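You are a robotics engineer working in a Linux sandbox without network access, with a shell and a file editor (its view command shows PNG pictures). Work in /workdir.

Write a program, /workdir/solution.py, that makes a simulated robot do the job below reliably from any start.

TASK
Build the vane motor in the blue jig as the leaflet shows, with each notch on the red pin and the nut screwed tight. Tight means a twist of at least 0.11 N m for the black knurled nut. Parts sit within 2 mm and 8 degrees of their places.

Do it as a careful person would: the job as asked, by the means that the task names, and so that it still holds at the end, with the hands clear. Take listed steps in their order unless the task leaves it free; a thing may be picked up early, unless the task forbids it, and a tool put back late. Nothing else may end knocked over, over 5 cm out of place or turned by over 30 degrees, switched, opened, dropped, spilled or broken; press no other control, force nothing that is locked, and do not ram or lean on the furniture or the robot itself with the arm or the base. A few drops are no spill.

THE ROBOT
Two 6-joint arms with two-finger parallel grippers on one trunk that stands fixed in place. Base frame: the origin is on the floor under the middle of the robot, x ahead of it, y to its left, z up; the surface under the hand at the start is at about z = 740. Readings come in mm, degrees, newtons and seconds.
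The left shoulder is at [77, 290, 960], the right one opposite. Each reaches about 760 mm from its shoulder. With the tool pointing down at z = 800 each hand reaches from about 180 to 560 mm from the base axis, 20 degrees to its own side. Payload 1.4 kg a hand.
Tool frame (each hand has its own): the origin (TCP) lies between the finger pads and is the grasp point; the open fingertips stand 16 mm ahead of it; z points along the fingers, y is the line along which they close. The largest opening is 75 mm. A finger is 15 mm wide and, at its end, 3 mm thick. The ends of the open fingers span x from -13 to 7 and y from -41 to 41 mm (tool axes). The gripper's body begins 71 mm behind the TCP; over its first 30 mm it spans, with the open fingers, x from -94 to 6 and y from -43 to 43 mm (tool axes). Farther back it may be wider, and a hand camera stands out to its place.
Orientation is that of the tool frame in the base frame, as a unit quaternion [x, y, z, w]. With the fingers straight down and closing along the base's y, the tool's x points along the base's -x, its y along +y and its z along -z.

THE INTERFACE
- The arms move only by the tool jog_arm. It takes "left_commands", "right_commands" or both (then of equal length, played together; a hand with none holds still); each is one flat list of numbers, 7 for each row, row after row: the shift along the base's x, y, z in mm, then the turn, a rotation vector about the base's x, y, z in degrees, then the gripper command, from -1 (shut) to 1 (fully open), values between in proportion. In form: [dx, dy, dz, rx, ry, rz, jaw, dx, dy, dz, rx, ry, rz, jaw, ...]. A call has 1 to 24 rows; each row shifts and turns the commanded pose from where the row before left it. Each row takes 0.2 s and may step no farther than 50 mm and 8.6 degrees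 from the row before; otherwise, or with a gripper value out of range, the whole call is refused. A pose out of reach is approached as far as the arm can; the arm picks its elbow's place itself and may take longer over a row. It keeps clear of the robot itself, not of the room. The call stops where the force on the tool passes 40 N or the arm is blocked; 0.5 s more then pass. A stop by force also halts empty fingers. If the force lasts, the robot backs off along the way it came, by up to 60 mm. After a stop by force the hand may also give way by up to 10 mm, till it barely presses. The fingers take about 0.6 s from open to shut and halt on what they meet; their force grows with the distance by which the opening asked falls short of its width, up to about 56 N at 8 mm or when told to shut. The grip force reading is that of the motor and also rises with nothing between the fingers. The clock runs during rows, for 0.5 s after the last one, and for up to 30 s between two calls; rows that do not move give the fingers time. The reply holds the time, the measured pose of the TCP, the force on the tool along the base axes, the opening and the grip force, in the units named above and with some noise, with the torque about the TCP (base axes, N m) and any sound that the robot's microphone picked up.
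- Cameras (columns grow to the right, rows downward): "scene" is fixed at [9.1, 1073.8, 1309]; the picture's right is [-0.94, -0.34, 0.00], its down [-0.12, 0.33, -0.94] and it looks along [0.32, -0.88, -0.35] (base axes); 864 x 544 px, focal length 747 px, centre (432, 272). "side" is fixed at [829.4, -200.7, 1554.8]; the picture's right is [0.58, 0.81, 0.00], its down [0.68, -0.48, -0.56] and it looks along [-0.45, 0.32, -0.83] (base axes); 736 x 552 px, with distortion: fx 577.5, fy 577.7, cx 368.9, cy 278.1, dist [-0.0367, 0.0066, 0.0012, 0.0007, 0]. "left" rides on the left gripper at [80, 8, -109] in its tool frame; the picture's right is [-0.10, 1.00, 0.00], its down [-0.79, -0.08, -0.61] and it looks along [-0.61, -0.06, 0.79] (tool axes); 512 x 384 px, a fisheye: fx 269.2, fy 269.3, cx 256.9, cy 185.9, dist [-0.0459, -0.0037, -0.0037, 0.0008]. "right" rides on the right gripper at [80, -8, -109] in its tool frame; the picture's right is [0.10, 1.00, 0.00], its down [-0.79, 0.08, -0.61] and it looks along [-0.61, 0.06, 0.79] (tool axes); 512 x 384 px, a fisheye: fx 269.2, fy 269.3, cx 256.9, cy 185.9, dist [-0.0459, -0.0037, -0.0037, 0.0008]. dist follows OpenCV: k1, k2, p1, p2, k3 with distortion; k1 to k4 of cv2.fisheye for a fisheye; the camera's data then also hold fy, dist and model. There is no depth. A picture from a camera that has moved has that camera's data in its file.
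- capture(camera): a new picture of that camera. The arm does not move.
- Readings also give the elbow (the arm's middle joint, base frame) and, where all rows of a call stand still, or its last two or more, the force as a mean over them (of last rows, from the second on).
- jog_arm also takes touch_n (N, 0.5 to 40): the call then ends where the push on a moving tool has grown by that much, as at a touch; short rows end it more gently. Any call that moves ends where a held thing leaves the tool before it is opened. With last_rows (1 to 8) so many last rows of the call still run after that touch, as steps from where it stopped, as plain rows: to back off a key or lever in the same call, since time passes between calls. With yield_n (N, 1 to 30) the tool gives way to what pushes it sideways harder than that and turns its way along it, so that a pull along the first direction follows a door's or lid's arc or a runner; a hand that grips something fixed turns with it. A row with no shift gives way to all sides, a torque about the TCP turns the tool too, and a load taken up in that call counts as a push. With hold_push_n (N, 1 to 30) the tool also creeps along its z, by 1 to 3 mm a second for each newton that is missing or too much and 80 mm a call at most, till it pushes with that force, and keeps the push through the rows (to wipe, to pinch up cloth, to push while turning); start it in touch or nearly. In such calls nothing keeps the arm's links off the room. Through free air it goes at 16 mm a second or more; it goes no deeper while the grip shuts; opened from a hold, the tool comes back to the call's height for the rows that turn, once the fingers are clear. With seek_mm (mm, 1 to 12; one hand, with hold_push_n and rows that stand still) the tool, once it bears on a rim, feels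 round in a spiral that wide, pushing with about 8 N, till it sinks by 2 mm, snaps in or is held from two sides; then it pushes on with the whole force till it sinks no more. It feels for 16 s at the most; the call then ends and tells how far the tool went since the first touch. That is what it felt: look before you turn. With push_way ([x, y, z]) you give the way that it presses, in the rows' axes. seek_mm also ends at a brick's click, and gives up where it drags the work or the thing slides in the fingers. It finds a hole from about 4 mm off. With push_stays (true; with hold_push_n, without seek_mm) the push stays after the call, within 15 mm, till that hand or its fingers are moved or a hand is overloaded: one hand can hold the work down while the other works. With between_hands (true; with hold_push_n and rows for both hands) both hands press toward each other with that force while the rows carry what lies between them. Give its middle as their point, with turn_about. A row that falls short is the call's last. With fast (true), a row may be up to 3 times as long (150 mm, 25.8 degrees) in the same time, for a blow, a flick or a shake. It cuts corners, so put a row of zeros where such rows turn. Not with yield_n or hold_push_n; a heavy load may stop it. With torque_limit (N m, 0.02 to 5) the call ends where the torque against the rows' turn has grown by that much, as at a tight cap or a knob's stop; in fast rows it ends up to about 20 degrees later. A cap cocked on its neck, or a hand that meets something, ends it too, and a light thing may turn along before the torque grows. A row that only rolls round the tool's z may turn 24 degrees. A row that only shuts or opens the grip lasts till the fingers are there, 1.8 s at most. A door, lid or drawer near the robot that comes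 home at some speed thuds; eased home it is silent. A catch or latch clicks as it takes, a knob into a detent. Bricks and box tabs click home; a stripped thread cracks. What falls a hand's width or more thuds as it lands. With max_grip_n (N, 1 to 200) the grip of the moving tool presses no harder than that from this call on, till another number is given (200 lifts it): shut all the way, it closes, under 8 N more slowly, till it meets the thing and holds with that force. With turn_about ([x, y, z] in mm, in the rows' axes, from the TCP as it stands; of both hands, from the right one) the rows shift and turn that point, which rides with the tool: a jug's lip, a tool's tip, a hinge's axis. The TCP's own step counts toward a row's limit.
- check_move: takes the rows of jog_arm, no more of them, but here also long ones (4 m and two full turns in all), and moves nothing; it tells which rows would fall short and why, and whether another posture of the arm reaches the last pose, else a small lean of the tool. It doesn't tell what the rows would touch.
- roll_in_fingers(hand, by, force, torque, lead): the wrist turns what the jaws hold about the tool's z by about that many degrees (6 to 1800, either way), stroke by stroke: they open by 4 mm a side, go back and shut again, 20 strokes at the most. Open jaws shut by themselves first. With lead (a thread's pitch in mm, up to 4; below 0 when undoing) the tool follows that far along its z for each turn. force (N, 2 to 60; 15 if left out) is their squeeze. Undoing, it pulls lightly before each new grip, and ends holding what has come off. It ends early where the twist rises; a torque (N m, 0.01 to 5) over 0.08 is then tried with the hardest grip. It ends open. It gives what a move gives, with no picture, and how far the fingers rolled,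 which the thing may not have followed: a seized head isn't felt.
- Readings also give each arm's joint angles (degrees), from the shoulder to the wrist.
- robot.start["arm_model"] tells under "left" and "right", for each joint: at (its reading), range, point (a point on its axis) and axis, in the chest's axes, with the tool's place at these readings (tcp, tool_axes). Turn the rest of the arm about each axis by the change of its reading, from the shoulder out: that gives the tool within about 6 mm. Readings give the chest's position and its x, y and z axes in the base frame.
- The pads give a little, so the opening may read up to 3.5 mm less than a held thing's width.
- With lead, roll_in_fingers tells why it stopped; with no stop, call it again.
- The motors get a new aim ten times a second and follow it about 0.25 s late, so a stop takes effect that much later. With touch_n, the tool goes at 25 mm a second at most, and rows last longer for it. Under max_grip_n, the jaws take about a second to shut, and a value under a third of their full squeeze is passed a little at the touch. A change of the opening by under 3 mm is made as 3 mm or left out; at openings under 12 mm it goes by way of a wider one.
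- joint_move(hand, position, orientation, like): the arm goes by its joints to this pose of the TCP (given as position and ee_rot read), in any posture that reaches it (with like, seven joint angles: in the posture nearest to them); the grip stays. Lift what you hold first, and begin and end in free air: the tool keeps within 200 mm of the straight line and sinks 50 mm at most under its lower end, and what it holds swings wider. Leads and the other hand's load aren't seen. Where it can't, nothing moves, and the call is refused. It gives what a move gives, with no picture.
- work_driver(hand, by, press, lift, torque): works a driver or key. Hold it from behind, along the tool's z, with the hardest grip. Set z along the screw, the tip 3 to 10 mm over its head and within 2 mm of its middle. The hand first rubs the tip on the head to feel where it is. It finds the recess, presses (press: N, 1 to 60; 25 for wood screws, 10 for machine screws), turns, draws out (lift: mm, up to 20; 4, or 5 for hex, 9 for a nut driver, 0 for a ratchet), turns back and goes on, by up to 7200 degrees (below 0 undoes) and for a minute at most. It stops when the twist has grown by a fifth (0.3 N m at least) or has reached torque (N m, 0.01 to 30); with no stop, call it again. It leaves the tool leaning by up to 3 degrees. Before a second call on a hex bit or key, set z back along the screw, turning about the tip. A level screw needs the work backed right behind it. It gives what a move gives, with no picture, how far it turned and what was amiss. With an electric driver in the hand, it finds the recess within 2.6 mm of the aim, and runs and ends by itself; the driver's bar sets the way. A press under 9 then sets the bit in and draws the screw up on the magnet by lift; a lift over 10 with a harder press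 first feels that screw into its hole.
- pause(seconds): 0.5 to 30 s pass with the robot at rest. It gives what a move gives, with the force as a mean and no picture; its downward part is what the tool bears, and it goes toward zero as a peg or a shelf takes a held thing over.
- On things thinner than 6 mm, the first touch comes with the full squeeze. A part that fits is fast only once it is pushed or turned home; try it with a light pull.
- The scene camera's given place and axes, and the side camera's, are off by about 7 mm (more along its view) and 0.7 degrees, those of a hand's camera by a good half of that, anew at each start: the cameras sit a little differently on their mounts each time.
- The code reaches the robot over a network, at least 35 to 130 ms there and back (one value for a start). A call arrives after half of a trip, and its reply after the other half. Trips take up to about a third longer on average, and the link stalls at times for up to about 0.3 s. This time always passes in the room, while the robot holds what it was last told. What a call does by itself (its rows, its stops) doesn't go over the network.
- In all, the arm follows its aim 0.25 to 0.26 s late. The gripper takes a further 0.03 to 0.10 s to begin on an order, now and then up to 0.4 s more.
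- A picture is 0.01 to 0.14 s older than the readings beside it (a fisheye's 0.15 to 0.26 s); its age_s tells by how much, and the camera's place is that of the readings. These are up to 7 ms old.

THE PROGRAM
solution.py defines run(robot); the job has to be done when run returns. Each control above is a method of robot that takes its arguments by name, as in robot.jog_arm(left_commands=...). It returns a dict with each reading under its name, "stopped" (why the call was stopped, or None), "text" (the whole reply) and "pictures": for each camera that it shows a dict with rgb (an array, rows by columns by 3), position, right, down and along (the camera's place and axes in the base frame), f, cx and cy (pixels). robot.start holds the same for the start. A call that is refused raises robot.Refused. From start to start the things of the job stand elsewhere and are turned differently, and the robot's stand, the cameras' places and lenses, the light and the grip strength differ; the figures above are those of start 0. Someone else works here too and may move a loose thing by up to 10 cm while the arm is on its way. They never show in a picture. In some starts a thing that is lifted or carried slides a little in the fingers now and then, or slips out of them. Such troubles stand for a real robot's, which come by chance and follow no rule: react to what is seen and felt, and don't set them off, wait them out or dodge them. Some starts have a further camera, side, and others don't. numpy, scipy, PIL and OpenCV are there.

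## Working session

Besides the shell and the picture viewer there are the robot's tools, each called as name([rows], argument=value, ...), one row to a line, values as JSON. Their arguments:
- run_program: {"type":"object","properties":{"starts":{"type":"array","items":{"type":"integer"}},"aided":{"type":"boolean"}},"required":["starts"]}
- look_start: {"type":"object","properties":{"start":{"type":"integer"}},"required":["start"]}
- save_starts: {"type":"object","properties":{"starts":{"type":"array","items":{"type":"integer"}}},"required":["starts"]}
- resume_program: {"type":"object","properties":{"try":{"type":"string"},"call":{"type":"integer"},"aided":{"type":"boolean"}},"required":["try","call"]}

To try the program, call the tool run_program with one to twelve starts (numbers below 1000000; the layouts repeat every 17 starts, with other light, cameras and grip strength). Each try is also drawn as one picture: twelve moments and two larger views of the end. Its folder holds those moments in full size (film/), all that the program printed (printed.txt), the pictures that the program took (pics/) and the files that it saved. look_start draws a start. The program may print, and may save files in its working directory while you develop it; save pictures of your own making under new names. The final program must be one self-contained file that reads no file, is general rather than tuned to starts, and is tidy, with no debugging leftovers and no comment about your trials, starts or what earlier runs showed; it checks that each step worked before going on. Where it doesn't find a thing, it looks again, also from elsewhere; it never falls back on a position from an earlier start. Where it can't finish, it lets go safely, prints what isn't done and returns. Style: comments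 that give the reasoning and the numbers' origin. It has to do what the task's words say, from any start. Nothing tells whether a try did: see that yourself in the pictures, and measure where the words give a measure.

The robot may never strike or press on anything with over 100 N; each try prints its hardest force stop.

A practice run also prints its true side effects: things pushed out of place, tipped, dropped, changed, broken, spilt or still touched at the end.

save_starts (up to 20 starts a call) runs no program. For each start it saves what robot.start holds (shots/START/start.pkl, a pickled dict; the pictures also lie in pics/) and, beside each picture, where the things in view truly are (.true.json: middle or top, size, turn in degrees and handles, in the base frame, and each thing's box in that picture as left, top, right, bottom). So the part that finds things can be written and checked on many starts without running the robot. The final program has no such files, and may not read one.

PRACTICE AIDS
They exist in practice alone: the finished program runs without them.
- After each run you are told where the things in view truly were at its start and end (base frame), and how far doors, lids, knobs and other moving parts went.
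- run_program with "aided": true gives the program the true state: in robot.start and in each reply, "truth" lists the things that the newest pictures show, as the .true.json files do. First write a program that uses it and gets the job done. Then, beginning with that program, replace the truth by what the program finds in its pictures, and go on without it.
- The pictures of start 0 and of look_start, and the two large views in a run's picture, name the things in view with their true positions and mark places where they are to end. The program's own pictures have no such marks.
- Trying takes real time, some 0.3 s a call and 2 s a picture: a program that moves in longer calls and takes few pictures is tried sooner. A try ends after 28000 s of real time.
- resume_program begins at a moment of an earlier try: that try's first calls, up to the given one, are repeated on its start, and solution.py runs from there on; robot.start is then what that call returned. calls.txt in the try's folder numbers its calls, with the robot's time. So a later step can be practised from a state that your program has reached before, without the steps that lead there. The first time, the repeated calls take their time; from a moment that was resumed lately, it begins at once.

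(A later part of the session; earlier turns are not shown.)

```bash
cd /workdir && cat src/b_vision.py src/d_bench.py
```

```text
# ---------------------------------------------------------------- pictures

def sample(image, pixels, kind=cv2.INTER_LINEAR):
    """The image at a two-dimensional array of pixel positions; zero outside it."""
    return cv2.remap(image, pixels.astype(np.float32), None, kind)


def edge_field(image, blur):
    """Per pixel the cosine and sine of twice the gradient's angle, faded where it is weak."""
    smooth = cv2.GaussianBlur(image, (0, 0), blur)
    dx, dy = (cv2.Sobel(smooth, cv2.CV_32F, *order, scale=1 / 8) for order in ((1, 0), (0, 1)))
    xx, yy, xy = (dx * dx).sum(2), (dy * dy).sum(2), (dx * dy).sum(2)
    return np.dstack([xx - yy, 2 * xy]) / (xx + yy + 12)[..., None]


class Picture:
    """One picture of a hand camera. Its place follows the arm's newest calibration."""

    def __init__(self, arm, data):
        self.arm, self.lens = arm, data
        self.rgb = data['rgb'].astype(np.float32)
        self.joints = arm.joints
        self.fingers = Fingers(arm.opening)
        self.edges = edge_field(self.rgb, 0.9)
        self.free = self.free_part()
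        self.locate()

    def locate(self):
        self.tool = self.arm.truly(self.joints)
        self.camera = self.tool @ self.arm.eye()

    def free_part(self):
        """1 where neither the gripper (all rows from 268 on) nor the lens's rim shows."""
        rows, columns = np.indices(self.rgb.shape[:2])
        hidden = (rows > 268) | (np.hypot(columns - self.lens['cx'], rows - self.lens['cy']) > 262)
        hidden = hidden.astype(np.uint8)
        for side in (1, -1):
            corners = self.through_lens(carry(inverse(self.arm.eye()), self.fingers.corners(side)))
            for k in range(0, len(corners) - 3, 3):
                cv2.fillConvexPoly(hidden, cv2.convexHull(np.int32(corners[k:k + 6].round())), 1)
        hidden[[0, -1]] = hidden[:, [0, -1]] = 1
        return 1 - cv2.dilate(hidden, np.ones((5, 5))).astype(np.float32)

    def drift(self, earlier):
        """By how many pixels the scene has moved since an earlier picture."""
        before, now = (np.uint8(picture.rgb.mean(2)) for picture in (earlier, self))
        corners = cv2.goodFeaturesToTrack(before, 60, 0.02, 8, mask=np.uint8(self.free))
        if corners is None:
            return 0
        found = cv2.calcOpticalFlowPyrLK(before, now, corners, None)[0]
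        return np.percentile(np.linalg.norm(found - corners, axis=2), 70)  # a held thing stays put

    def through_lens(self, points):
        radius = np.hypot(points[..., 0], points[..., 1]) + 1e-9
        angle = np.minimum(np.arctan2(radius, points[..., 2]), 1.4)
        scale = angle * np.polyval([*self.lens['dist'][::-1], 1], angle * angle) / radius
        return np.stack([self.lens['f'] * scale * points[..., 0] + self.lens['cx'],
                         self.lens['fy'] * scale * points[..., 1] + self.lens['cy']], -1)

    def project(self, points):
        return self.through_lens(carry(inverse(self.camera), points))

    def shows(self, points):
        return sample(self.free, self.project(points)[None])[0] > 0.9

    def colours(self, points):
        return sample(self.rgb, self.project(points)[None])[0]

    def red(self, points):
        """Which points show the vanes' red: 1.7 to 2.4 times their green, where bronze has 1.2."""
        colours = self.colours(points)
        return (colours[:, 0] > 1.45 * colours[:, 1]) & self.shows(points)

    def in_view(self, points, blockers):
        """Which points none of the blockers hides."""
        free = np.ones(len(points), bool)
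        for thing in blockers:
            if free.any():
                local = inverse(thing.frame)
                free[free] = ~thing.shape.hides(carry(local, points[free]), carry(local, self.camera[:3, 3]))
        return free

    def across(self, points, tangents):
        """Pixels of edge points, the edges' normals there, and the pixels per mm along them."""
        pixels = self.project(points)
        along = (self.project(points + 0.01 * tangents) - pixels) / 0.01
        length = np.linalg.norm(along, axis=1) + 1e-9
        return pixels, along[:, ::-1] * [1, -1] / length[:, None], length

    def nearest_edges(self, pixels, normals, reach):
        """How far along each normal the likeliest edge lies, and how strong it is."""
        steps = np.arange(-reach - 1, reach + 1.01, 0.5)
        line = pixels[:, None] + normals[:, None] * steps[:, None]
        profile = sum(sample(self.rgb, line + k * normals[:, None, ::-1] * [1, -1], cv2.INTER_CUBIC)
                      for k in (-1, 0, 1)) / 3
        change = (profile[:, 3:] - profile[:, :-3]) / 1.5
        slope = np.linalg.norm(change, axis=2)
        before, peak, after = slope[:, :-2], slope[:, 1:-1], slope[:, 2:]
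        strength = np.where((peak > before) & (peak >= after) & (peak > 3.5), peak, 0)
        offset = steps[1:-4] + 0.75 + np.clip(
            0.25 * (before - after) / np.minimum(before - 2 * peak + after, -1e-6), -0.5, 0.5)
        # The lens spreads the brighter side over the darker one by up to a quarter pixel.
        offset += 0.17 * np.sign(change.sum(2))[:, 1:-1] * np.minimum(strength / 40, 1.5)
        merit = strength / (strength + 10) * np.exp(-0.5 * (offset / (0.6 * reach)) ** 2)
        best = np.arange(len(pixels)), merit.argmax(1)
        return offset[best], strength[best]


def usable_edges(shape, frame, picture, blockers):
    """The shape's edge samples that nothing hides and no neighbouring edge blurs."""
    points, tangents, source = shape.seen_from(carry(inverse(frame), picture.camera[:3, 3]))
    world = carry(frame, points)
    good = picture.shows(world) | isinstance(shape, Fingers)
    good[good] = picture.in_view(world[good], blockers)
    pixels, normals, length = picture.across(world[good], tangents[good] @ frame[:3, :3].T)
    aside = np.abs(normals @ pixels.T - (normals * pixels).sum(1)[:, None])
    close = np.linalg.norm(pixels[:, None] - pixels, axis=2) ** 2 - aside ** 2 < 1.6 ** 2
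    blurred = (close & (aside > 0.7) & (aside < 2.8)).any(1)
    # From afar that leaves too little of a bearing, but its rings blur alike on all sides.
    good[good] = ~(blurred & (blurred.sum() < 0.6 * len(blurred))) & (length > 0.3)
    return points[good], tangents[good], source[good]


class Fit:
    """Pulls a shape from a guessed pose onto the edges in some pictures.

    doubt holds the guess's six standard deviations along the given axes. The
    results are frame, information (of the pictures alone, for one pixel of
    noise), count of samples, and support, the share of them that found an edge.
    """

    def __init__(self, shape, guess, pictures, doubt, axes=np.eye(3), blockers=(), reach=4):
        turn = np.kron(np.eye(2), axes)
        prior = turn @ np.diag(1 / doubt ** 2) @ turn.T
        self.frame = guess
        for number, pixels in enumerate((reach, reach, 3, 2, 2)):
            if number % 2 == 0:
                edges = [usable_edges(shape, self.frame, p, blockers) for p in pictures]
            rows = [self.measure(p, *e, pixels) for p, e in zip(pictures, edges) if len(e[0])]
            rows = np.concatenate(rows) if rows else np.zeros((0, 9))
            slopes, offset, strength, self.source = rows[:, :6], *rows[:, 6:].T
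            twist = np.zeros(6)
            for width in (0.5 * pixels, 0.3 * pixels, 0.2 * pixels):
                weight = strength / (strength + 15) / (1 + ((offset - slopes @ twist) / width) ** 2)
                self.information = slopes.T * weight @ slopes
                twist = np.linalg.solve(self.information + prior,
                                        slopes.T @ (weight * offset) + prior @ gap(self.frame, guess))
            self.frame = moved(self.frame, twist)
        self.found = (strength > 0) & (np.abs(offset - slopes @ twist) < 0.8)
        self.count = len(rows)
        self.support = self.found.sum() / (self.count + 5)

    def measure(self, picture, points, tangents, source, reach):
        world = carry(self.frame, points)
        pixels, normals, _ = picture.across(world, tangents @ self.frame[:3, :3].T)
        slopes = np.stack([((picture.project(world + 0.01 * way) - pixels) * normals).sum(1) / 0.01
                           for way in np.eye(3)], 1)
        return np.column_stack([slopes, np.cross(world - self.frame[:3, 3], slopes),
                                *picture.nearest_edges(pixels, normals, reach), source])

    def support_of(self, prism):
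        own = self.source == prism
        return self.found[own].sum() / (own.sum() + 3)


def best_fit(shape, guesses, picture, doubt, **options):
    """Edges lie a few pixels apart, so a fit may catch on the wrong one; several starts cure that."""
    return max((Fit(shape, guess, [picture], doubt, **options) for guess in guesses),
               key=lambda fit: fit.support)


def search(shape, guess, picture, span, step, yaws=(0,), most=120):
    """Poses round the guess, one for each yaw, the best match of the outline first."""
    line = np.linspace(-span, span, 2 * int(span / step) + 1)
    shifts = np.stack(np.meshgrid(line, line, [0]), -1).reshape(-1, 3)
    results = []
    for yaw in yaws:
        frame = guess @ upright(0, 0, 0, yaw)
        points, tangents = (rows[::len(rows) // most + 1]
                            for rows in shape.profile(carry(inverse(frame), picture.camera[:3, 3])))
        points = carry(frame, points)
        x, y = picture.across(points, tangents @ frame[:3, :3].T)[1].T
        pixels = picture.project(points + shifts[:, None])
        free = sample(picture.free, pixels)
        agreement = (sample(picture.edges, pixels) * np.c_[x * x - y * y, 2 * x * y]).sum(2)
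        score = (agreement * free).sum(1) / (free.sum(1) + len(points) / 4)  # a glimpse is not a match
        results.append((score.max(), pose(shifts[score.argmax()]) @ frame))
    return [frame for _, frame in sorted(results, key=lambda result: -result[0])]


def to_notch(frame, picture, otherwise):
    """A plate's frame, turned to where the picture shows its notch, or else as the other frame is.

    The notch has too few edge samples for a fit, but over its 13 degrees the colour at the
    rim differs from that of the face just inside: by 0.3 and more, against 0.15 by chance.
    """
    angles = np.arange(-180, 180, 0.5)
    rings = [carry(frame, hoop(radius, 10, angles)) for radius in (22, 23, 25.7, 26.6, 27.5)]
    colours = np.log([picture.colours(points) + 10 for points in rings])
    change = np.linalg.norm(colours[2:] - colours[:2].mean(0), axis=2).mean(0)
    change /= change + 0.3
    plain = 1.6 * (uniform_filter1d(change, 25, mode='wrap') - uniform_filter1d(change, 67, mode='wrap'))
    hidden = uniform_filter1d(1.0 * ~picture.shows(rings[-1]), 41, mode='wrap') > 0.01
    plain = uniform_filter1d(plain, 5, mode='wrap') * ~hidden
    print('   notch', angles[plain.argmax()], round(plain.max(), 2), 'before', round(yaw_of(inverse(frame) @ otherwise), 1))  # DEBUG
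    return frame @ upright(0, 0, 0, angles[plain.argmax()] if plain.max() > 0.24 else yaw_of(inverse(frame) @ otherwise))


# ---------------------------------------------------------------- finding things, and calibrating on the jig

CELL = 1.5  # of the maps of the bench
GRID = np.stack(np.meshgrid(np.arange(100, 760, CELL), np.arange(-440, 440, CELL), [0.0],
                            indexing='ij'), -1)[:, :, 0]
ON_BENCH = spread([6, 6, 2.5], [0.6, 0.6, 6])  # doubt about a thing that stands on the bench


def ring(inner, outer, length=0, yaw=0):
    """A kernel that averages over a ring, or with a length over a band round a line."""
    line = np.arange(-int((outer + length / 2) / CELL), int((outer + length / 2) / CELL) + 1) * CELL
    place = (line[:, None] + 1j * line) * np.exp(-1j * np.radians(yaw))
    distance = np.hypot(np.maximum(np.abs(place.real) - length / 2, 0), place.imag)
    kernel = (distance >= inner) & (distance <= outer)
    return np.float32(kernel / kernel.sum()), np.angle(place)


class Map:
    """A picture laid onto the level plane at some height over the bench.

    Colours are logarithms relative to the green bench's, so light and colour cast drop out.
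    """

    def __init__(self, picture, height):
        pixels = picture.project(GRID + UP * (TABLE + height))
        self.rgb = sample(picture.rgb, pixels)
        # What lies far off or at a slant is too coarse to count much.
        far = np.linalg.norm(GRID + UP * TABLE - picture.camera[:3, 3], axis=2)
        self.weight = sample(picture.free, pixels) * np.float32(np.minimum(300 / far, 1) ** 4)
        colour = np.log(self.rgb + 8)
        near = self.weight > 0.5 * self.weight.max()
        if near.any():
            green = 2 * colour[..., 1] - colour[..., 0] - colour[..., 2]
            colour -= np.median(colour[near & (green >= np.percentile(green[near], 75))], axis=0)
        self.light = colour.mean(2)
        self.warm = colour[..., 0] - colour[..., 2]
        self.red = np.float32(self.rgb[..., 0] > 1.45 * self.rgb[..., 1])
        self.bare = np.float32((self.light < 0.45) & (np.abs(self.warm) < 0.2))
        self.edges = edge_field(self.rgb, 0.8)

    def mean(self, layer, *band):
        kernel = ring(*band)[0]
        seen = self.weight > 0
        return (cv2.filter2D(layer * seen, -1, kernel)
                / np.maximum(cv2.filter2D(np.float32(seen), -1, kernel), 0.6))

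    def circle(self, radius):
        """Near 1 at the middle of a circular edge of this radius."""
        kernel, angle = ring(radius - CELL / 2, radius + CELL / 2)
        edges = self.edges * (self.weight > 0)[..., None]
        return -(cv2.filter2D(edges[..., 0], -1, np.float32(kernel * np.cos(2 * angle)))
                 - cv2.filter2D(edges[..., 1], -1, np.float32(kernel * np.sin(2 * angle))))


# For each shape: the height of its top face, and how much each place of a map looks like it.
# The rotor's slots are edges that run across a circle of 14 mm, and so count below zero.
LOOKS = {
    JIG: (15, lambda m: ramp(m.mean(m.warm, 50, 75) - m.mean(m.warm, 0, 40), 0.1, 1.5)),
    HOLDER: (15, lambda m: np.max([m.mean(m.light, 0, 20, 145, yaw) - m.mean(np.abs(m.light), 34, 44, 145, yaw)
                                   for yaw in range(0, 180, 12)], axis=0) * 1.5),
    LOWER_PLATE: (10, lambda m: m.circle(29) * ramp(m.mean(m.warm, 17, 26), 0.1, 0.4)),
    BEARING: (8, lambda m: m.circle(14) * ramp(m.mean(m.warm, 8.5, 11.5) - m.mean(m.warm, 17, 22), 0, 0.2)
              * ramp(m.mean(m.warm, 17, 25), 0.6, 0.3)),
    CYLINDER: (24, lambda m: (m.circle(29) + cv2.dilate(m.circle(22.4), np.ones((3, 3)))) / 2
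               * ramp(m.mean(np.abs(m.warm), 17, 27), 0.5, 0.2)),
    ROTOR: (49.5, lambda m: (m.circle(19.7) - m.circle(14)) * ramp(np.abs(m.mean(m.warm, 8, 18)), 0.6, 0.3)),
    FALLEN: (22, lambda m: 1.5 * m.mean(np.linalg.norm(m.edges, axis=2), 0, 22)
             * ramp(np.abs(m.mean(m.warm, 0, 15)), 0.6, 0.3)),
    VANE: (23, lambda m: ramp(m.mean(m.red, 0, 4), 0.1, 0.5) * ramp(m.mean(m.red, 25, 35), 0.3, 0.1)),
    NUT: (16, lambda m: m.circle(13.4) * ramp(m.mean(m.light, 0, 12), 0.1, -0.4)),
    LYING: (14, lambda m: ramp(m.mean(m.light, 22, 30) - m.mean(m.light, 0, 9), 0, 1.5)),
}
LOOKS[UPPER_PLATE] = LOOKS[LOWER_PLATE]


def candidates(shape, pictures, count, taken=()):
    """The places that look most like the shape in all the pictures together."""
    height, likeness = LOOKS[shape]
    score = weight = 0
    for picture in pictures:
        view = Map(picture, height)
        like = likeness(view)
        if shape.radius < 45:  # the leaflet's drawings of parts have no bench round them
            like = like * ramp(view.mean(view.bare, 32, 48), 0.15, 0.4)
        # The widening lets pictures agree that are a few millimetres at odds.
        score = score + cv2.dilate(np.float32(like), np.ones((3, 3))) * view.weight
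        weight = weight + view.weight
    score = cv2.GaussianBlur(score / (weight + 0.3), (0, 0), 1.2)
    for thing in taken:
        if thing.frame[2, 3] < TABLE + 7:
            score[thing.shape.covers(carry(inverse(thing.frame), GRID))] = 0
    places = []
    while len(places) < count and score.max() > 0.1:
        place = GRID.reshape(-1, 3)[score.argmax()]
        places.append((score.max(), upright(*place[:2], TABLE)))
        score[np.linalg.norm(GRID - place, axis=2) < min(1.6 * shape.radius, 70)] = 0
    return places


class Calibration:
    """Works out both arms' errors, and the jig's place, from pictures of the jig and the fingers."""

    def __init__(self, arms):
        self.arms, self.jig, self.sightings = arms, None, []

    def add(self, picture, fit, of_jig):
        seen = inverse(picture.camera) @ fit.frame
        # Neighbouring samples err alike, hence 1.5 pixels where each is good to a fifth.
        noise = 1.5 ** 2 * np.linalg.inv(fit.information + np.diag(1 / spread(50, 20) ** 2))
        self.sightings.append((picture.arm, picture.joints, seen, noise, of_jig))
        for _ in range(2 if len(self.sightings) > 12 else 4):
            self.improve()
        picture.locate()

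    def improve(self):
        """One Gauss-Newton step for the errors of both arms and the jig's x, y and yaw."""
        size = len(ERROR_SIZES)
        prior = 1 / np.r_[ERROR_SIZES, ERROR_SIZES, 100, 100, 1] ** 2
        normal = np.diag(prior)
        pull = -prior * np.r_[self.arms[0].errors, self.arms[1].errors, 0, 0, 0]
        for arm, joints, seen, noise, of_jig in self.sightings:
            tool = arm.truly(joints)
            camera = tool @ arm.eye()
            thing = camera @ seen
            slopes = np.zeros((6, len(prior)))
            own = slopes[:, size * self.arms.index(arm):]
            own[:, EYE] = lever(thing[:3, 3] - camera[:3, 3]) @ np.kron(np.eye(2), tool[:3, :3])
            if of_jig:
                turns = lever(thing[:3, 3] - tool[:3, 3]) @ arm.chain(arm.true_joints(joints))[1]
                own[:, OFFSET], own[:, SAG], own[:3, BASE] = turns, turns * arm.levers(joints), np.eye(3)
                slopes[[0, 1, 5], [-3, -2, -1]] = -1
                noise = noise + np.radians(0.15) ** 2 * turns @ turns.T  # the joints' play
            error = gap(thing, self.jig if of_jig else tool)
            weight = np.linalg.inv(noise + np.diag(spread(0.25, 0.1) ** 2))
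            normal += slopes.T @ weight @ slopes
            pull += slopes.T @ weight @ error
        step = np.linalg.solve(normal, pull)
        for arm, change in zip(self.arms, (step[:size], step[size:-3])):
            arm.errors = arm.errors + change
        if self.jig is not None:
            self.jig = moved(self.jig, np.r_[step[-3:-1], 0, 0, 0, step[-1]])

    def views_of_jig(self, arm):
        return sum(seer is arm and of_jig for seer, *_, of_jig in self.sightings)

    def see_fingers(self, picture):
        """The open fingers' outline tells where the camera sits on the hand."""
        picture.locate()
        guesses = [picture.tool @ pose((x, y, 0)) for x in (-3, 0, 3) for y in (-3, 0, 3)]
        fit = best_fit(picture.fingers, guesses, picture, spread(4, 0.5), reach=6)
        if fit.support > 0.6:
            self.add(picture, fit, False)

    def find_jig(self, picture):
        """Looks for the jig anywhere in a picture. It has a support over 0.8, its drawing on the leaflet 0.5."""
        picture.locate()
        for _, place in candidates(JIG, [picture], 2):
            found = search(JIG, place, picture, 15, 2.5, range(0, 180, 5))[:2]
            fit = best_fit(JIG, [frame @ upright(0, 0, 0, yaw) for frame in found for yaw in (0, 180)],
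                           picture, spread(15, 3), reach=6)
            pin = picture.colours(carry(fit.frame, [[*RED_PIN, z] for z in range(30, 62, 4)]))
            if fit.count > 200 and fit.support > 0.7 and (pin[:, 0] > 1.15 * pin[:, 1]).mean() > 0.6:
                return upright(*fit.frame[:2, 3], TABLE, yaw_of(fit.frame))
        return None

    def see_jig(self, picture):
        """Fits the jig near its known place; an arm's first picture may have it 50 mm off."""
        picture.locate()
        if picture.shows(carry(self.jig, JIG.points)).mean() > 0.5:
            span, yaws = (14, (0,)) if self.views_of_jig(picture.arm) else (50, (-5, 0, 5))
            fit = best_fit(JIG, search(JIG, self.jig, picture, span, 2.5, yaws)[:2], picture, spread(15, 3), reach=6)
            print('   cal', picture.arm.hand, fit.count, round(fit.support, 2), report(gap(self.jig, fit.frame)))  # DEBUG
            if fit.count > 200 and fit.support > 0.6:
                self.add(picture, fit, True)
```

```bash
cd /workdir && cat src/e_plan.py src/f_survey.py; cat build.py
```

```text
# ---------------------------------------------------------------- planning the grips

class Part:
    """How a shape is held.

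    width: across the fingers. tips: how far the fingertips stay over its foot. top: where the
    gripped wall ends. period: the turn after which it is the same again (0 if it is round).
    weight: in N, from its size and its metal.
    """

    def __init__(self, width, tips, top, period, weight):
        self.width, self.tips, self.top, self.period, self.weight = width, tips, top, period, weight
        self.wide, self.ajar = min(75, width + max(14, tips / 1.5)), width + 8  # the openings to take it and to let go
        self.small = 20 < width < 30  # too small for its size in a picture to tell its distance


PARTS = {BEARING: Part(28, 3.5, 8, 0, 0.3), LOWER_PLATE: Part(58, 3, 10, 360, 2), UPPER_PLATE: Part(58, 3, 10, 360, 2),
         CYLINDER: Part(58, 12, 24, 360, 2), ROTOR: Part(39.4, 35, 49.5, 90, 2.2), VANE: Part(4, 17, 23, 180, 0),
         NUT: Part(26.8, 7, 16, 0, 0.4), FALLEN: Part(39.4, 11, 39.4, 360, 2.2),
         LYING: Part(26.8, 6, 26.8, 360, 0.4), UPTURNED: Part(26.8, 2.5, 10, 0, 0.4)}
LEANS = (-24, -16, -8, 0, 8, 16, 24, 30, 36)  # beyond these the camera comes down among the parts
FALLEN_LEANS = (-35, -30, -20, 0, 12, 24, 36)  # a swing that rights a thing has to begin far back
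YAW_STEP = 6


class Seat:
    """Where a thing is to go, with some heights over that place.

    clear: its foot passes over all that is near. gate: it meets the first close fit.
    loose: it may be let go. aim: the hand makes for this; 4 mm too deep press it down with 2 N.
    play: how far it can be off at the gate, along its x and y.
    """

    def __init__(self, frame, clear=0.0, gate=0.0, loose=1.5, aim=-4.0, play=(0.6, 0.6)):
        self.frame, self.clear, self.gate, self.loose, self.aim, self.play = frame, clear, gate, loose, aim, play

    def at(self, frame):
        return Seat(frame, self.clear, self.gate, self.loose, self.aim, self.play)


class Way:
    """One move of a thing: one of its grips, and the seat, turned the way that the thing arrives."""

    def __init__(self, cost, thing, grips, grip, seat):
        self.cost, self.thing, self.grips, self.grip, self.seat = cost, thing, grips, grip, seat
        self.arm, self.hold = grips.kinds[grip[0]][0], grips.holds[grip]  # hold: the tool in the thing's frame


class Grips:
    """All the ways to hold one shape: a row for each arm and lean, a column for each yaw."""

    def __init__(self, arms, shape):
        self.shape, self.part, self.fallen = shape, PARTS[shape], isinstance(shape, Fallen)
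        self.step = 180 if shape in (VANE, *ENDS) else YAW_STEP
        # A round thing touches each finger along one upright line. A leaning finger reaches
        # lowest with its front corner, so that line is brought nearer to it. A flat vane can
        # be held by either corner, which keeps the fingers away from the rotor's shaft.
        self.kinds = [(arm, lean, across) for arm in arms for lean in (FALLEN_LEANS if self.fallen else LEANS)
                      for across in ((3, -3, 6, -5) if shape is VANE else (1 + lean / 12,))]
        self.holds = np.array([[self.hold(yaw, lean, across) for yaw in range(0, 360, self.step)]
                               for _, lean, across in self.kinds])

    def hold(self, yaw, lean, across):
        """across: where the thing's axis crosses the fingertips' edge, along the tool's x."""
        axes = tool_axes(yaw, lean)
        x, y, z = axes @ [across, 0, 16]
        return pose([-x, -y, self.part.tips - (z if self.shape is VANE else (TIPS @ axes[2]).min())], axes)

    def costs(self, frame, rises, opening, obstacles):
        """How awkward each grip is with the thing there and at these heights over it; inf if it can't be."""
        foot = raised(frame, rises[0])
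        far = np.linalg.norm(obstacles[:, :2] - foot[:2, 3], axis=1)
        above = obstacles[:, 2] - foot[2, 3] - self.part.tips + 6 * (self.shape is VANE)
        # Near the tips the fingers are slim; the hand spreads out only higher up.
        near = (above > 0.1) & (far < np.minimum(opening / 2 + 35 + 3 * above, 200))
        near = np.r_[obstacles[far < 200 if self.fallen else near], [[0, 0, 0]]]
        table = []
        for (arm, lean, across), holds in zip(self.kinds, self.holds):
            joints, room = arm.joints_for(np.array([raised(frame, rise) @ holds for rise in rises]))
            elbow = np.degrees(joints[..., ELBOW])  # the straighter, the more the arm creeps and jumps
            cost = (ramp(elbow, 55, 35) + 2 * ramp(elbow, 35, 20) + ramp(room, 10, 3)).max(0)
            cost += abs(lean - 1) / 20 + 1.5 * ramp(lean, -8, -24) + 0.4 * (abs(across) > 4)
            for rise in (0, SAFE - frame[2, 3]):
                cost += 6 * arm.hidden(raised(frame, rise) @ holds, Thing(self.shape, frame))
            cost[room.min(0) < 3] = np.inf
            cost[(foot @ holds @ HAND[:, HAND[2] < 0])[:, 2].min(1) < TABLE + 6] = np.inf  # all but the tips
            for k in np.flatnonzero(np.isfinite(cost)):
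                points = carry(inverse(foot @ holds[k]), near)
                clear = min(Fingers(width).clearance(points) for width in (opening, self.part.width))
                x, y, z = points.T
                in_sight = (x > 30) & (np.abs(y) < 20) & (16 - z > 1.56 * (x - 15))  # between camera and tips
                cost[k] += 3 * ramp(clear, 6, 1.5) + 4 * ramp(in_sight.sum(), 20, 80) if clear > 1.5 else np.inf
            table.append(cost)
        return np.array(table)

    def taking(self, frame, obstacles, balked=()):
        """The costs of taking the thing; the fingers should not come down where they have failed before."""
        local = carry(inverse(frame), obstacles)
        covered = (self.shape.covers(local, -1) & (local[:, 2] > self.shape.high[2] + 3)).any()
        low = frame[2, 3] < TABLE + 10
        lowest = -self.part.tips * (low and self.part.small)  # the fingers feel for the bench beside it
        again = sum(np.abs(wrapped(heading(frame @ self.holds) - yaw, 180)) < 30 for yaw in balked)
        return self.costs(frame, (lowest, 20), self.part.wide, obstacles) + 10 * covered * low + 4 * again

    def putting(self, seat, obstacles):
        costs = self.costs(seat.frame, (max(1.5, seat.loose - 2.5), seat.clear + 6), self.part.ajar, obstacles)
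        if self.shape is UPTURNED:  # the fingers stay level, and the second swing begins with the same grip
            costs[:, 1:] = np.inf
            if costs.min() < np.inf:
                costs += self.taking(seat.frame @ inverse(UPTURNED.swung), obstacles)
        return costs

    def longest_turn(self, frame, rises, opening, obstacles):
        """The grip from which the hand can turn farthest clockwise round the thing, and how far."""
        easy = self.costs(frame, rises, opening, obstacles) < 2.5
        easy &= np.array([lean >= 0 for _, lean, _ in self.kinds])[:, None]
        runs = np.array([[np.argmin(np.roll(row[::-1], k + 1)) for k in range(len(row))] for row in easy])
        return np.unravel_index(runs.argmax(), runs.shape), (runs.max() - 1) * self.step

    def turns(self):
        """The shifts of the columns that leave the thing as it is."""
        return range(0, 360 // self.step, max(1, self.part.period // self.step))

    def best_way(self, thing, seat, taking, putting, turns):
        """The cheapest way by two tables of costs, with the seat turned by one of the given shifts."""
        total = np.array([taking + np.roll(putting, -turn, 1) for turn in turns])
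        turn, kind, yaw = np.unravel_index(total.argmin(), total.shape)
        return Way(total.min(), thing, self, (kind, yaw), seat.at(seat.frame @ upright(0, 0, 0, turns[turn] * self.step)))

    def by_way_of(self, thing, stop, taking, stopping, putting):
        """The first leg of the cheapest way that sets the thing down at a stop and takes it anew."""
        putting = np.min([np.roll(putting, -turn, 1) for turn in self.turns()], axis=0)
        ways = []
        for turn in range(360 // self.step):
            ways.append(self.best_way(thing, stop, taking, stopping, [turn]))
            ways[-1].cost += (np.roll(stopping, -turn, 1) + putting).min()
        return min(ways, key=lambda way: way.cost)


# ---------------------------------------------------------------- what lies where

# Poses from which the left hand sees its half of the bench: x, y, z, yaw and lean.
# They keep clear of a leaflet that stands as near as 500 mm. The right hand's are mirrored.
OVERVIEWS = ((250, 180, 950, 0, 0), (370, 160, 940, -10, 5), (450, 140, 930, -15, 15), (400, 60, 930, -35, 15))
FURTHER_VIEWS = ((300, 280, 900, 40, 0), (400, 250, 900, 30, 15), (380, -20, 900, -50, 30), (300, 40, 900, -60, 0))
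PARKED = (250, 330, 950, 0, 0)
LOOSE = (HOLDER, LOWER_PLATE, UPPER_PLATE, BEARING, BEARING, CYLINDER, ROTOR, NUT)


def own_pose(arm, x, y, z, yaw, lean):
    return pose((x, y * arm.side, z), tool_axes(yaw * arm.side, lean))


def best_views(thing, pictures, blockers):
    """The three pictures that show most of a thing from nearest by."""
    def merit(picture):
        points = carry(thing.frame, thing.shape.points[::10])
        shown = (picture.shows(points) & picture.in_view(points, blockers)).mean()
        return shown ** 2 / np.linalg.norm(picture.camera[:3, 3] - thing.frame[:3, 3]) ** 2
    return sorted(pictures, key=merit)[::-1][:3]


def locate(shape, guess, picture, span, yaws=(0,), blockers=()):
    """Fits a thing that stands on the bench within span of the guess, turned by about one of the yaws."""
    def fits(guesses):
        return [Fit(shape, frame, [picture], ON_BENCH, blockers=blockers) for frame in guesses]

    step = max(1.2, np.linalg.norm(picture.camera[:3, 3] - guess[:3, 3]) / 130)
    # A notch is too small to be sought before the rim is found; the cylinder's bore is off-centre, though.
    fit = max(fits(search(shape, guess, picture, span, step, yaws[::15] if shape is CYLINDER else yaws)[:3]),
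              key=lambda fit: fit.support)
    if shape.name == 'holder':  # its long edges hold a fit even where the ends have caught wrongly
        return max(fits(fit.frame @ pose((x, 0, 0)) for x in (0, -3.5, 3.5)), key=lambda fit: fit.support)
    if shape is CYLINDER and len(yaws) > 1:
        return max(fits(search(shape, fit.frame, picture, 2, 1, yaws, 400)[:5]),
                   key=lambda fit: fit.support + 0.15 * fit.support_of(NOTCH))
    if shape in ENDS:  # where its ends don't tell, the guess stands
        for f in fits(fit.frame @ upright(0, 0, 0, yaw) for yaw in (0, 180) if span in (10, 16)): print('   ends', round(yaw_of(f.frame)), round(f.support, 2), [round(f.support_of(k), 2) for k in ENDS[shape]])  # DEBUG
        return max(fits(fit.frame @ upright(0, 0, 0, yaw) for yaw in (0, 180)),
                   key=lambda fit: fit.support + sum(map(fit.support_of, ENDS[shape]))
                   + 0.08 * fit.frame[:3, 0] @ guess[:3, 0])
    if shape in PLATES:
        fit.frame = to_notch(fit.frame, picture, guess)
    return fit


def all_yaws(shape):
    period, step = {HOLDER: (360, 5), CYLINDER: (360, 3), ROTOR: (90, 10),
                    FALLEN: (180, 10), LYING: (180, 10), VANE: (180, 10)}.get(shape, (1, 1))
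    return range(0, period, step)


class Bench:
    """Keeps the jig, the parts in it, and the loose things."""

    def __init__(self, arms):
        self.arms, self.calibration = arms, Calibration(arms)
        self.loose, self.built = [], []
        self.holder = None
        self.corners = None  # of the stretch of bench that things have been seen on
        self.edge = None     # the y at which the brown table begins

    def stack(self, jig):
        """The parts built in so far, for a pose of the jig."""
        return [Thing(part.shape, jig @ part.frame) for part in self.built]

    def things(self, but=None):
        jig = self.calibration.jig
        return [Thing(JIG, jig), *self.stack(jig), *(t for t in self.loose if t is not but)]

    def obstacles(self, but=None):
        """Points on all things, on the brown table, and on a wall that leans as the leaflet does."""
        (near, _, _), (far, _, _) = self.corners
        wall = [[far + 15 + 0.73 * height, y, TABLE + height] for height in range(0, 260, 10) for y in range(-300, 300, 15)]
        table = [[x, self.edge + y * y, TABLE + 20] for x in np.arange(near - 60, far + 60, 5) for y in range(12)]
        return np.concatenate([carry(t.frame, t.shape.seen_from(np.array([300, 0, 3000.0]))[0])
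                               for t in self.things(but)] + [wall, table])

    def park(self, arm):
        if apart(arm.tool(), own_pose(arm, *PARKED)) > 40:
            arm.travel(own_pose(arm, *PARKED))

    def call(self, arm):
        """Makes room for one arm to work."""
        self.park(self.arms[arm is self.arms[0]])

    def tour(self, arm, views):
        """Takes a picture from each of these poses."""
        self.call(arm)
        arm.set_jaw(75)
        pictures = []
        for view in views:
            try:
                arm.travel(view)
                pictures.append(arm.look())
            except Trouble as trouble:
                print(f'A view is left out: {trouble}.')
        return pictures

    def calibrate(self, arm, views):
        """Takes pictures of the bench, and then of the jig from many sides; returns them all."""
        calibration, pictures = self.calibration, self.tour(arm, [own_pose(arm, *view) for view in views])[::-1]
        for picture in pictures:
            calibration.see_fingers(picture)
        for picture in pictures:
            if calibration.jig is None:
                calibration.jig = calibration.find_jig(picture)
        if calibration.jig is None:
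            return pictures
        for picture in pictures:
            calibration.see_jig(picture)
        for view in self.views_of(arm, raised(calibration.jig, 20), 4):
            for picture in self.tour(arm, [view]):
                pictures.append(picture)
                calibration.see_jig(picture)
        return pictures

    def views_of(self, arm, target, count):
        """Poses at a safe height that show the target beside the fingertips, from far-apart sides."""
        views = []
        for yaw in range(-135, 136, 15):
            for lean in (0, 15, 30):
                axes = tool_axes(yaw, lean)
                eye, sight = axes @ arm.mount[:3, 3], axes @ [-0.37, 0, 0.93]
                distance = (SAFE + 30 + eye[2] - target[2, 3]) / -sight[2]
                view = pose(target[:3, 3] - distance * sight - eye, axes)
                if arm.joints_for(view)[1] > 6 and view[0, 3] > BEAM_X and arm.hidden(view, Thing(BEARING, target)) == 0:
                    views.append((yaw, lean, view))
        chosen = views[:1]
        while len(chosen) < min(count, len(views)):
            chosen.append(max(views, key=lambda v: min(np.hypot(v[0] - c[0], 2 * (v[1] - c[1])) for c in chosen)))
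        return [view for *_, view in sorted(chosen, key=lambda v: v[0])]

    def spot(self, sought, pictures, weak, lost=None):
        """The thing of this shape that the pictures show best and that is not known yet.

        A thing in plain view has a merit over 0.7, a chance likeness seldom over 0.5.
        So a weak match is only for when no more pictures are to come.
        """
        least, best = 0.15 if weak else 0.55, None
        others = [thing for thing in self.things(lost) if thing.slot is None]
        # The rotor stands on a foot of 8 mm and topples at a touch; the nut has to drop for that.
        for shape in {'rotor': (ROTOR, FALLEN), 'nut': (NUT, LYING) if lost else (NUT,)}.get(sought.name, (sought,)):
            for score, place in candidates(shape, pictures, 3, others):
                merit, frame = self.judge(shape, score, place, pictures, others)
                if merit > least:
                    least, best = merit, Thing(shape, upright(*frame[:2, 3], TABLE, yaw_of(frame)))
            if least > 0.75:
                break
        return best

    @staticmethod
    def judge(shape, score, place, pictures, others):
        """The merit and the fitted pose of a place that has this score for looking like the shape."""
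        views = best_views(Thing(shape, place), pictures, others)
        long = shape in (HOLDER, *ENDS)  # a map shows the middle of these only roughly
        fits = [locate(shape, place, view, min(shape.radius / 2, 35) if long else 6, all_yaws(shape), others)
                for view in views[:2]]
        supports = [fit.support for fit in fits]
        merit = score + np.mean(supports) - 0.5
        if shape is BEARING:  # from afar its rings blur into one another, but nothing else has their colours
            merit = score + max(score, *supports) - 0.5
        elif long:  # one view may fit by chance, or the wrong way round, so the same pose has to fit three
            supports = [np.mean([locate(shape, fit.frame, view, 6, (0,), others).support for view in views])
                        for fit in fits]
            merit = 3 * (max(supports) - 0.42)
        print('   ', 'fallen' * (shape in ENDS), shape.name, place[:2, 3], round(score, 2), [(round(float(f.support), 2), round(yaw_of(f.frame))) for f in fits], np.round(supports, 2) if long else '', round(merit, 2))  # DEBUG
        best = fits[np.argmax(supports)]
        return merit, best.frame if best.support > 0.6 else place

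    def pocket(self, plate, pictures):
        """How much the brightness varies across the rim of a bearing pocket: 0.3 or more, on a plain face 0.05."""
        others, changes = self.things(plate), [0]
        for picture in best_views(plate, pictures, others):
            frame = Fit(LOWER_PLATE, plate.frame, [picture], ON_BENCH, blockers=others).frame
            rings = [carry(frame, hoop(radius, 10)) for radius in range(11, 19)]
            seen = np.all([picture.shows(points) & picture.in_view(points, others) for points in rings], axis=0)
            changes += list(np.ptp(np.log([picture.colours(points).mean(1) + 10 for points in rings]), axis=0)[seen])
        return np.mean(changes)

    def survey(self):
        """Calibrates both arms and finds every loose thing, if need be with a second round of pictures."""
        if self.holder: return  # DEBUG
        pictures = []
        for views in (OVERVIEWS, FURTHER_VIEWS):
            pictures += [picture for arm in self.arms for picture in self.calibrate(arm, views)]
            missing = self.take_stock(pictures, views is FURTHER_VIEWS)
            if missing is None:
                return
        raise Trouble(f'the {missing.name} is not in sight')

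    def take_stock(self, pictures, last):
        """Notes where everything lies; returns the first shape that is not found."""
        print('  jig views', [self.calibration.views_of_jig(arm) for arm in self.arms])  # DEBUG
        if min(self.calibration.views_of_jig(arm) for arm in self.arms) < 3:
            return JIG
        for picture in pictures:
            picture.locate()
        self.loose, missing = [], list(LOOSE)
        for weak in (False, last):  # a half-hidden thing may show only when its neighbours are known
            for shape in list(missing):
                if thing := self.spot(shape, pictures, weak):
                    self.loose.append(thing)
                    missing.remove(shape)
        if missing:
            return missing[0]
        plates = [thing for thing in self.loose if thing.shape in PLATES]
        print('   pockets', [round(self.pocket(plate, pictures), 2) for plate in plates])  # DEBUG
        for plate, shape in zip(sorted(plates, key=lambda plate: self.pocket(plate, pictures)), PLATES):
            plate.shape = shape
        self.corners = np.tile(self.calibration.jig[:3, 3], (2, 1))
        self.widen(self.things())
        self.edge = self.brown_table(pictures)
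        self.holder = next(thing for thing in self.loose if thing.shape is HOLDER)
        self.loose += [Thing(VANE, None, slot) for slot in VANE_SLOTS]
        self.update(self.holder, self.holder.frame)
        return None

    def widen(self, things):
        points = np.concatenate([self.corners, *(carry(thing.frame, thing.shape.points) for thing in things)])
        self.corners = np.array([points.min(0), points.max(0)])

    def brown_table(self, pictures):
        """A table 20 mm higher adjoins the bench on the left. Unless seen, it counts as touching the parts."""
        depth = (GRID[:, 0, 0] > self.corners[0, 0]) & (GRID[:, 0, 0] < self.corners[1, 0])
        brown = seen = 0
        for view in (Map(picture, 0) for picture in pictures):
            brown = brown + ((view.warm > 0.2) * view.weight)[depth].sum(0)
            seen = seen + view.weight[depth].sum(0)
        line = GRID[0, :, 1]
        return min(line[(brown > 0.7 * seen) & (line > self.corners[1, 1] - 20)], default=self.corners[1, 1])

    def update(self, thing, frame):
        """Stands a thing upright at a fitted pose, by the least turn that its symmetry allows."""
        if isinstance(thing.shape, Fallen) and tilt_of(frame) > 45:
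            spin = upright(0, 0, 0, np.degrees(np.arctan2(frame[2, 1], frame[2, 0])))  # a swing leaves x on top
            thing.shape, frame = thing.shape.better, frame @ spin @ thing.shape.righted
        period = 360 if thing is self.holder else PARTS[thing.shape].period
        turn = wrapped(yaw_of(frame) - yaw_of(thing.frame), period) if period else 0
        thing.frame = upright(*frame[:3, 3], yaw_of(thing.frame) + turn)
        for vane in self.loose:
            if vane.slot is not None:
                vane.frame = self.holder.frame @ upright(vane.slot, 0, 4, 90)

    def check(self, thing, picture, span, turned=False):
        """Fits a thing again near its known place, and tells whether it is there."""
        if thing is self.holder or thing.slot is not None:
            # The holder's long edges fix a vane far better than its own short ones do.
            vanes = [vane for vane in self.loose if vane.slot is not None]
            shape = Shape('holder', *HOLDER.prisms, *(Prism((4, 10), 4, 27, (vane.slot, 0)) for vane in vanes))
            others = [other for other in self.things(self.holder) if other not in vanes]
            thing, fit = self.holder, locate(shape, self.holder.frame, picture, span,
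                                             (-6, -3, 0, 3, 6) if turned else (0,), others)
        else:
            fit = locate(thing.shape, thing.frame, picture, span,
                         all_yaws(thing.shape) if turned else (0,), self.things(thing))
        print('   check', thing.shape.name, fit.count, round(fit.support, 2), report(gap(thing.frame, fit.frame)), 'z', round(fit.frame[2, 3], 1), 'notch', round(fit.support_of(NOTCH), 2))  # DEBUG
        there = fit.support > 0.55 and fit.count > 20
        if turned and thing.shape is CYLINDER:  # a faint notch is believed only where it was seen before
            as_before = abs(yaw_of(inverse(thing.frame) @ fit.frame)) < 10
            there &= fit.support > 0.65 and (fit.support_of(NOTCH) > 0.2 or as_before)
        if there:
            self.update(thing, fit.frame)
        return there

    def check_nut(self, nut, picture):
        """Finds which face is up. In a close look a boss on top gains 0.45 to 0.85 of support, chance under 0.2."""
        plain, boss = (locate(shape, nut.frame, picture, 10, blockers=self.things(nut)) for shape in (NUT, UPTURNED))
        print('   boss', round(plain.support, 2), round(boss.support, 2), round(boss.support_of(BOSS), 2))  # DEBUG
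        nut.shape = UPTURNED if boss.support + boss.support_of(BOSS) - plain.support > 0.33 else NUT

    def check_round(self, thing, picture):
        """Like check, from higher up; the neighbours are fitted too, so that the fingers can avoid them."""
        for other in self.loose:
            near = apart(other.frame, thing.frame) < 70 + other.shape.radius
            if near and other is not thing and other.slot is None and (other is not self.holder or thing.slot is None):
                self.check(other, picture, 14)
        return self.check(thing, picture, 16, True)

    def seek(self, thing):
        """Looks for a thing that has been moved: first round its last place, then all over the bench."""
        thing = thing if thing.slot is None else self.holder
        arms = sorted(self.arms, key=lambda arm: -arm.side * thing.frame[1, 3])
        pictures = []
        for views, arm in itertools.product((None, OVERVIEWS, FURTHER_VIEWS), arms):
            pictures += self.tour(arm, [own_pose(arm, *v) for v in views] if views else self.views_of(arm, thing.frame, 3))
            found = pictures and self.spot(thing.shape, pictures, views is FURTHER_VIEWS and arm is arms[1], thing)
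            if found:
                thing.shape = found.shape
                self.update(thing, found.frame)
                self.edge = max(self.edge, carry(thing.frame, thing.shape.points)[:, 1].max())
                return self.widen([thing])
        raise Trouble(f'the {thing.shape.name} is not in sight')

    def stops(self, thing):
        """Free places on the bench, well apart, where a thing can be set down for a while."""
        places = GRID[::8, ::8].reshape(-1, 3)
        places = places[((places > self.corners[0] + 10) & (places < self.corners[1] - 10))[:, :2].all(1)]
        places = places[places[:, 1] < self.edge - thing.shape.radius - 20]
        for other in self.things(thing):
            places = places[~other.shape.covers(carry(inverse(other.frame), places), min(thing.shape.radius + 20, 49))]
        # Both arms reach best about 350 mm ahead of the robot, midway between them.
        chosen = []
        for place in sorted(places, key=lambda place: np.hypot(place[0] - 350, place[1] / 2)):
            if len(chosen) < 8 and all(np.linalg.norm(place - other) > 60 for other in chosen):
                chosen.append(place)
        return [upright(*place[:2], TABLE, yaw) for place in chosen
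                for yaw in ((0, 45, 90, 135) if thing.shape in (VANE, UPTURNED, *ENDS) else (0,))]


"""build.py [final | RUN CALL] [extra=file]: joins src/*.py into solution.py"""
import sys,glob,base64,zlib,re
args=[a for a in sys.argv[1:] if '=' not in a]; extra=[a.split('=')[1] for a in sys.argv[1:] if a.startswith('extra=')]
s=''.join(open(f).read() for f in sorted(glob.glob('src/*.py')))
if args==['final']:
    s=''.join(l for l in s.splitlines(True) if not l.rstrip().endswith('# DEBUG')).replace(' if not RESUME else resumed(robot)','')
    s=re.sub(r'\n{4,}','\n\n\n',s)
else:
    s=s.replace('print(','_say(').replace("_say(f'Not done","_tell(f'Not done")
    s+='\nRESUME=%r\n'%((int(args[1]),base64.b64encode(zlib.compress(open(f'runs/{args[0]}/ck_{args[1]}.pkl','rb').read()))) if args else None,)
    s+="_F=[]\ndef _say(*a,**k):\n    if not _F: _F.append(open('trace.txt','w'))\n    print(*a,file=_F[0],flush=True,**k)\ndef _tell(*a): _say(*a); print(*a)\n"
    s+=''.join(open(f).read().replace('print(','_say(') for f in extra)+open('dev/wrap.py').read()
open('solution.py','w').write(s); compile(s,'solution.py','exec')
```

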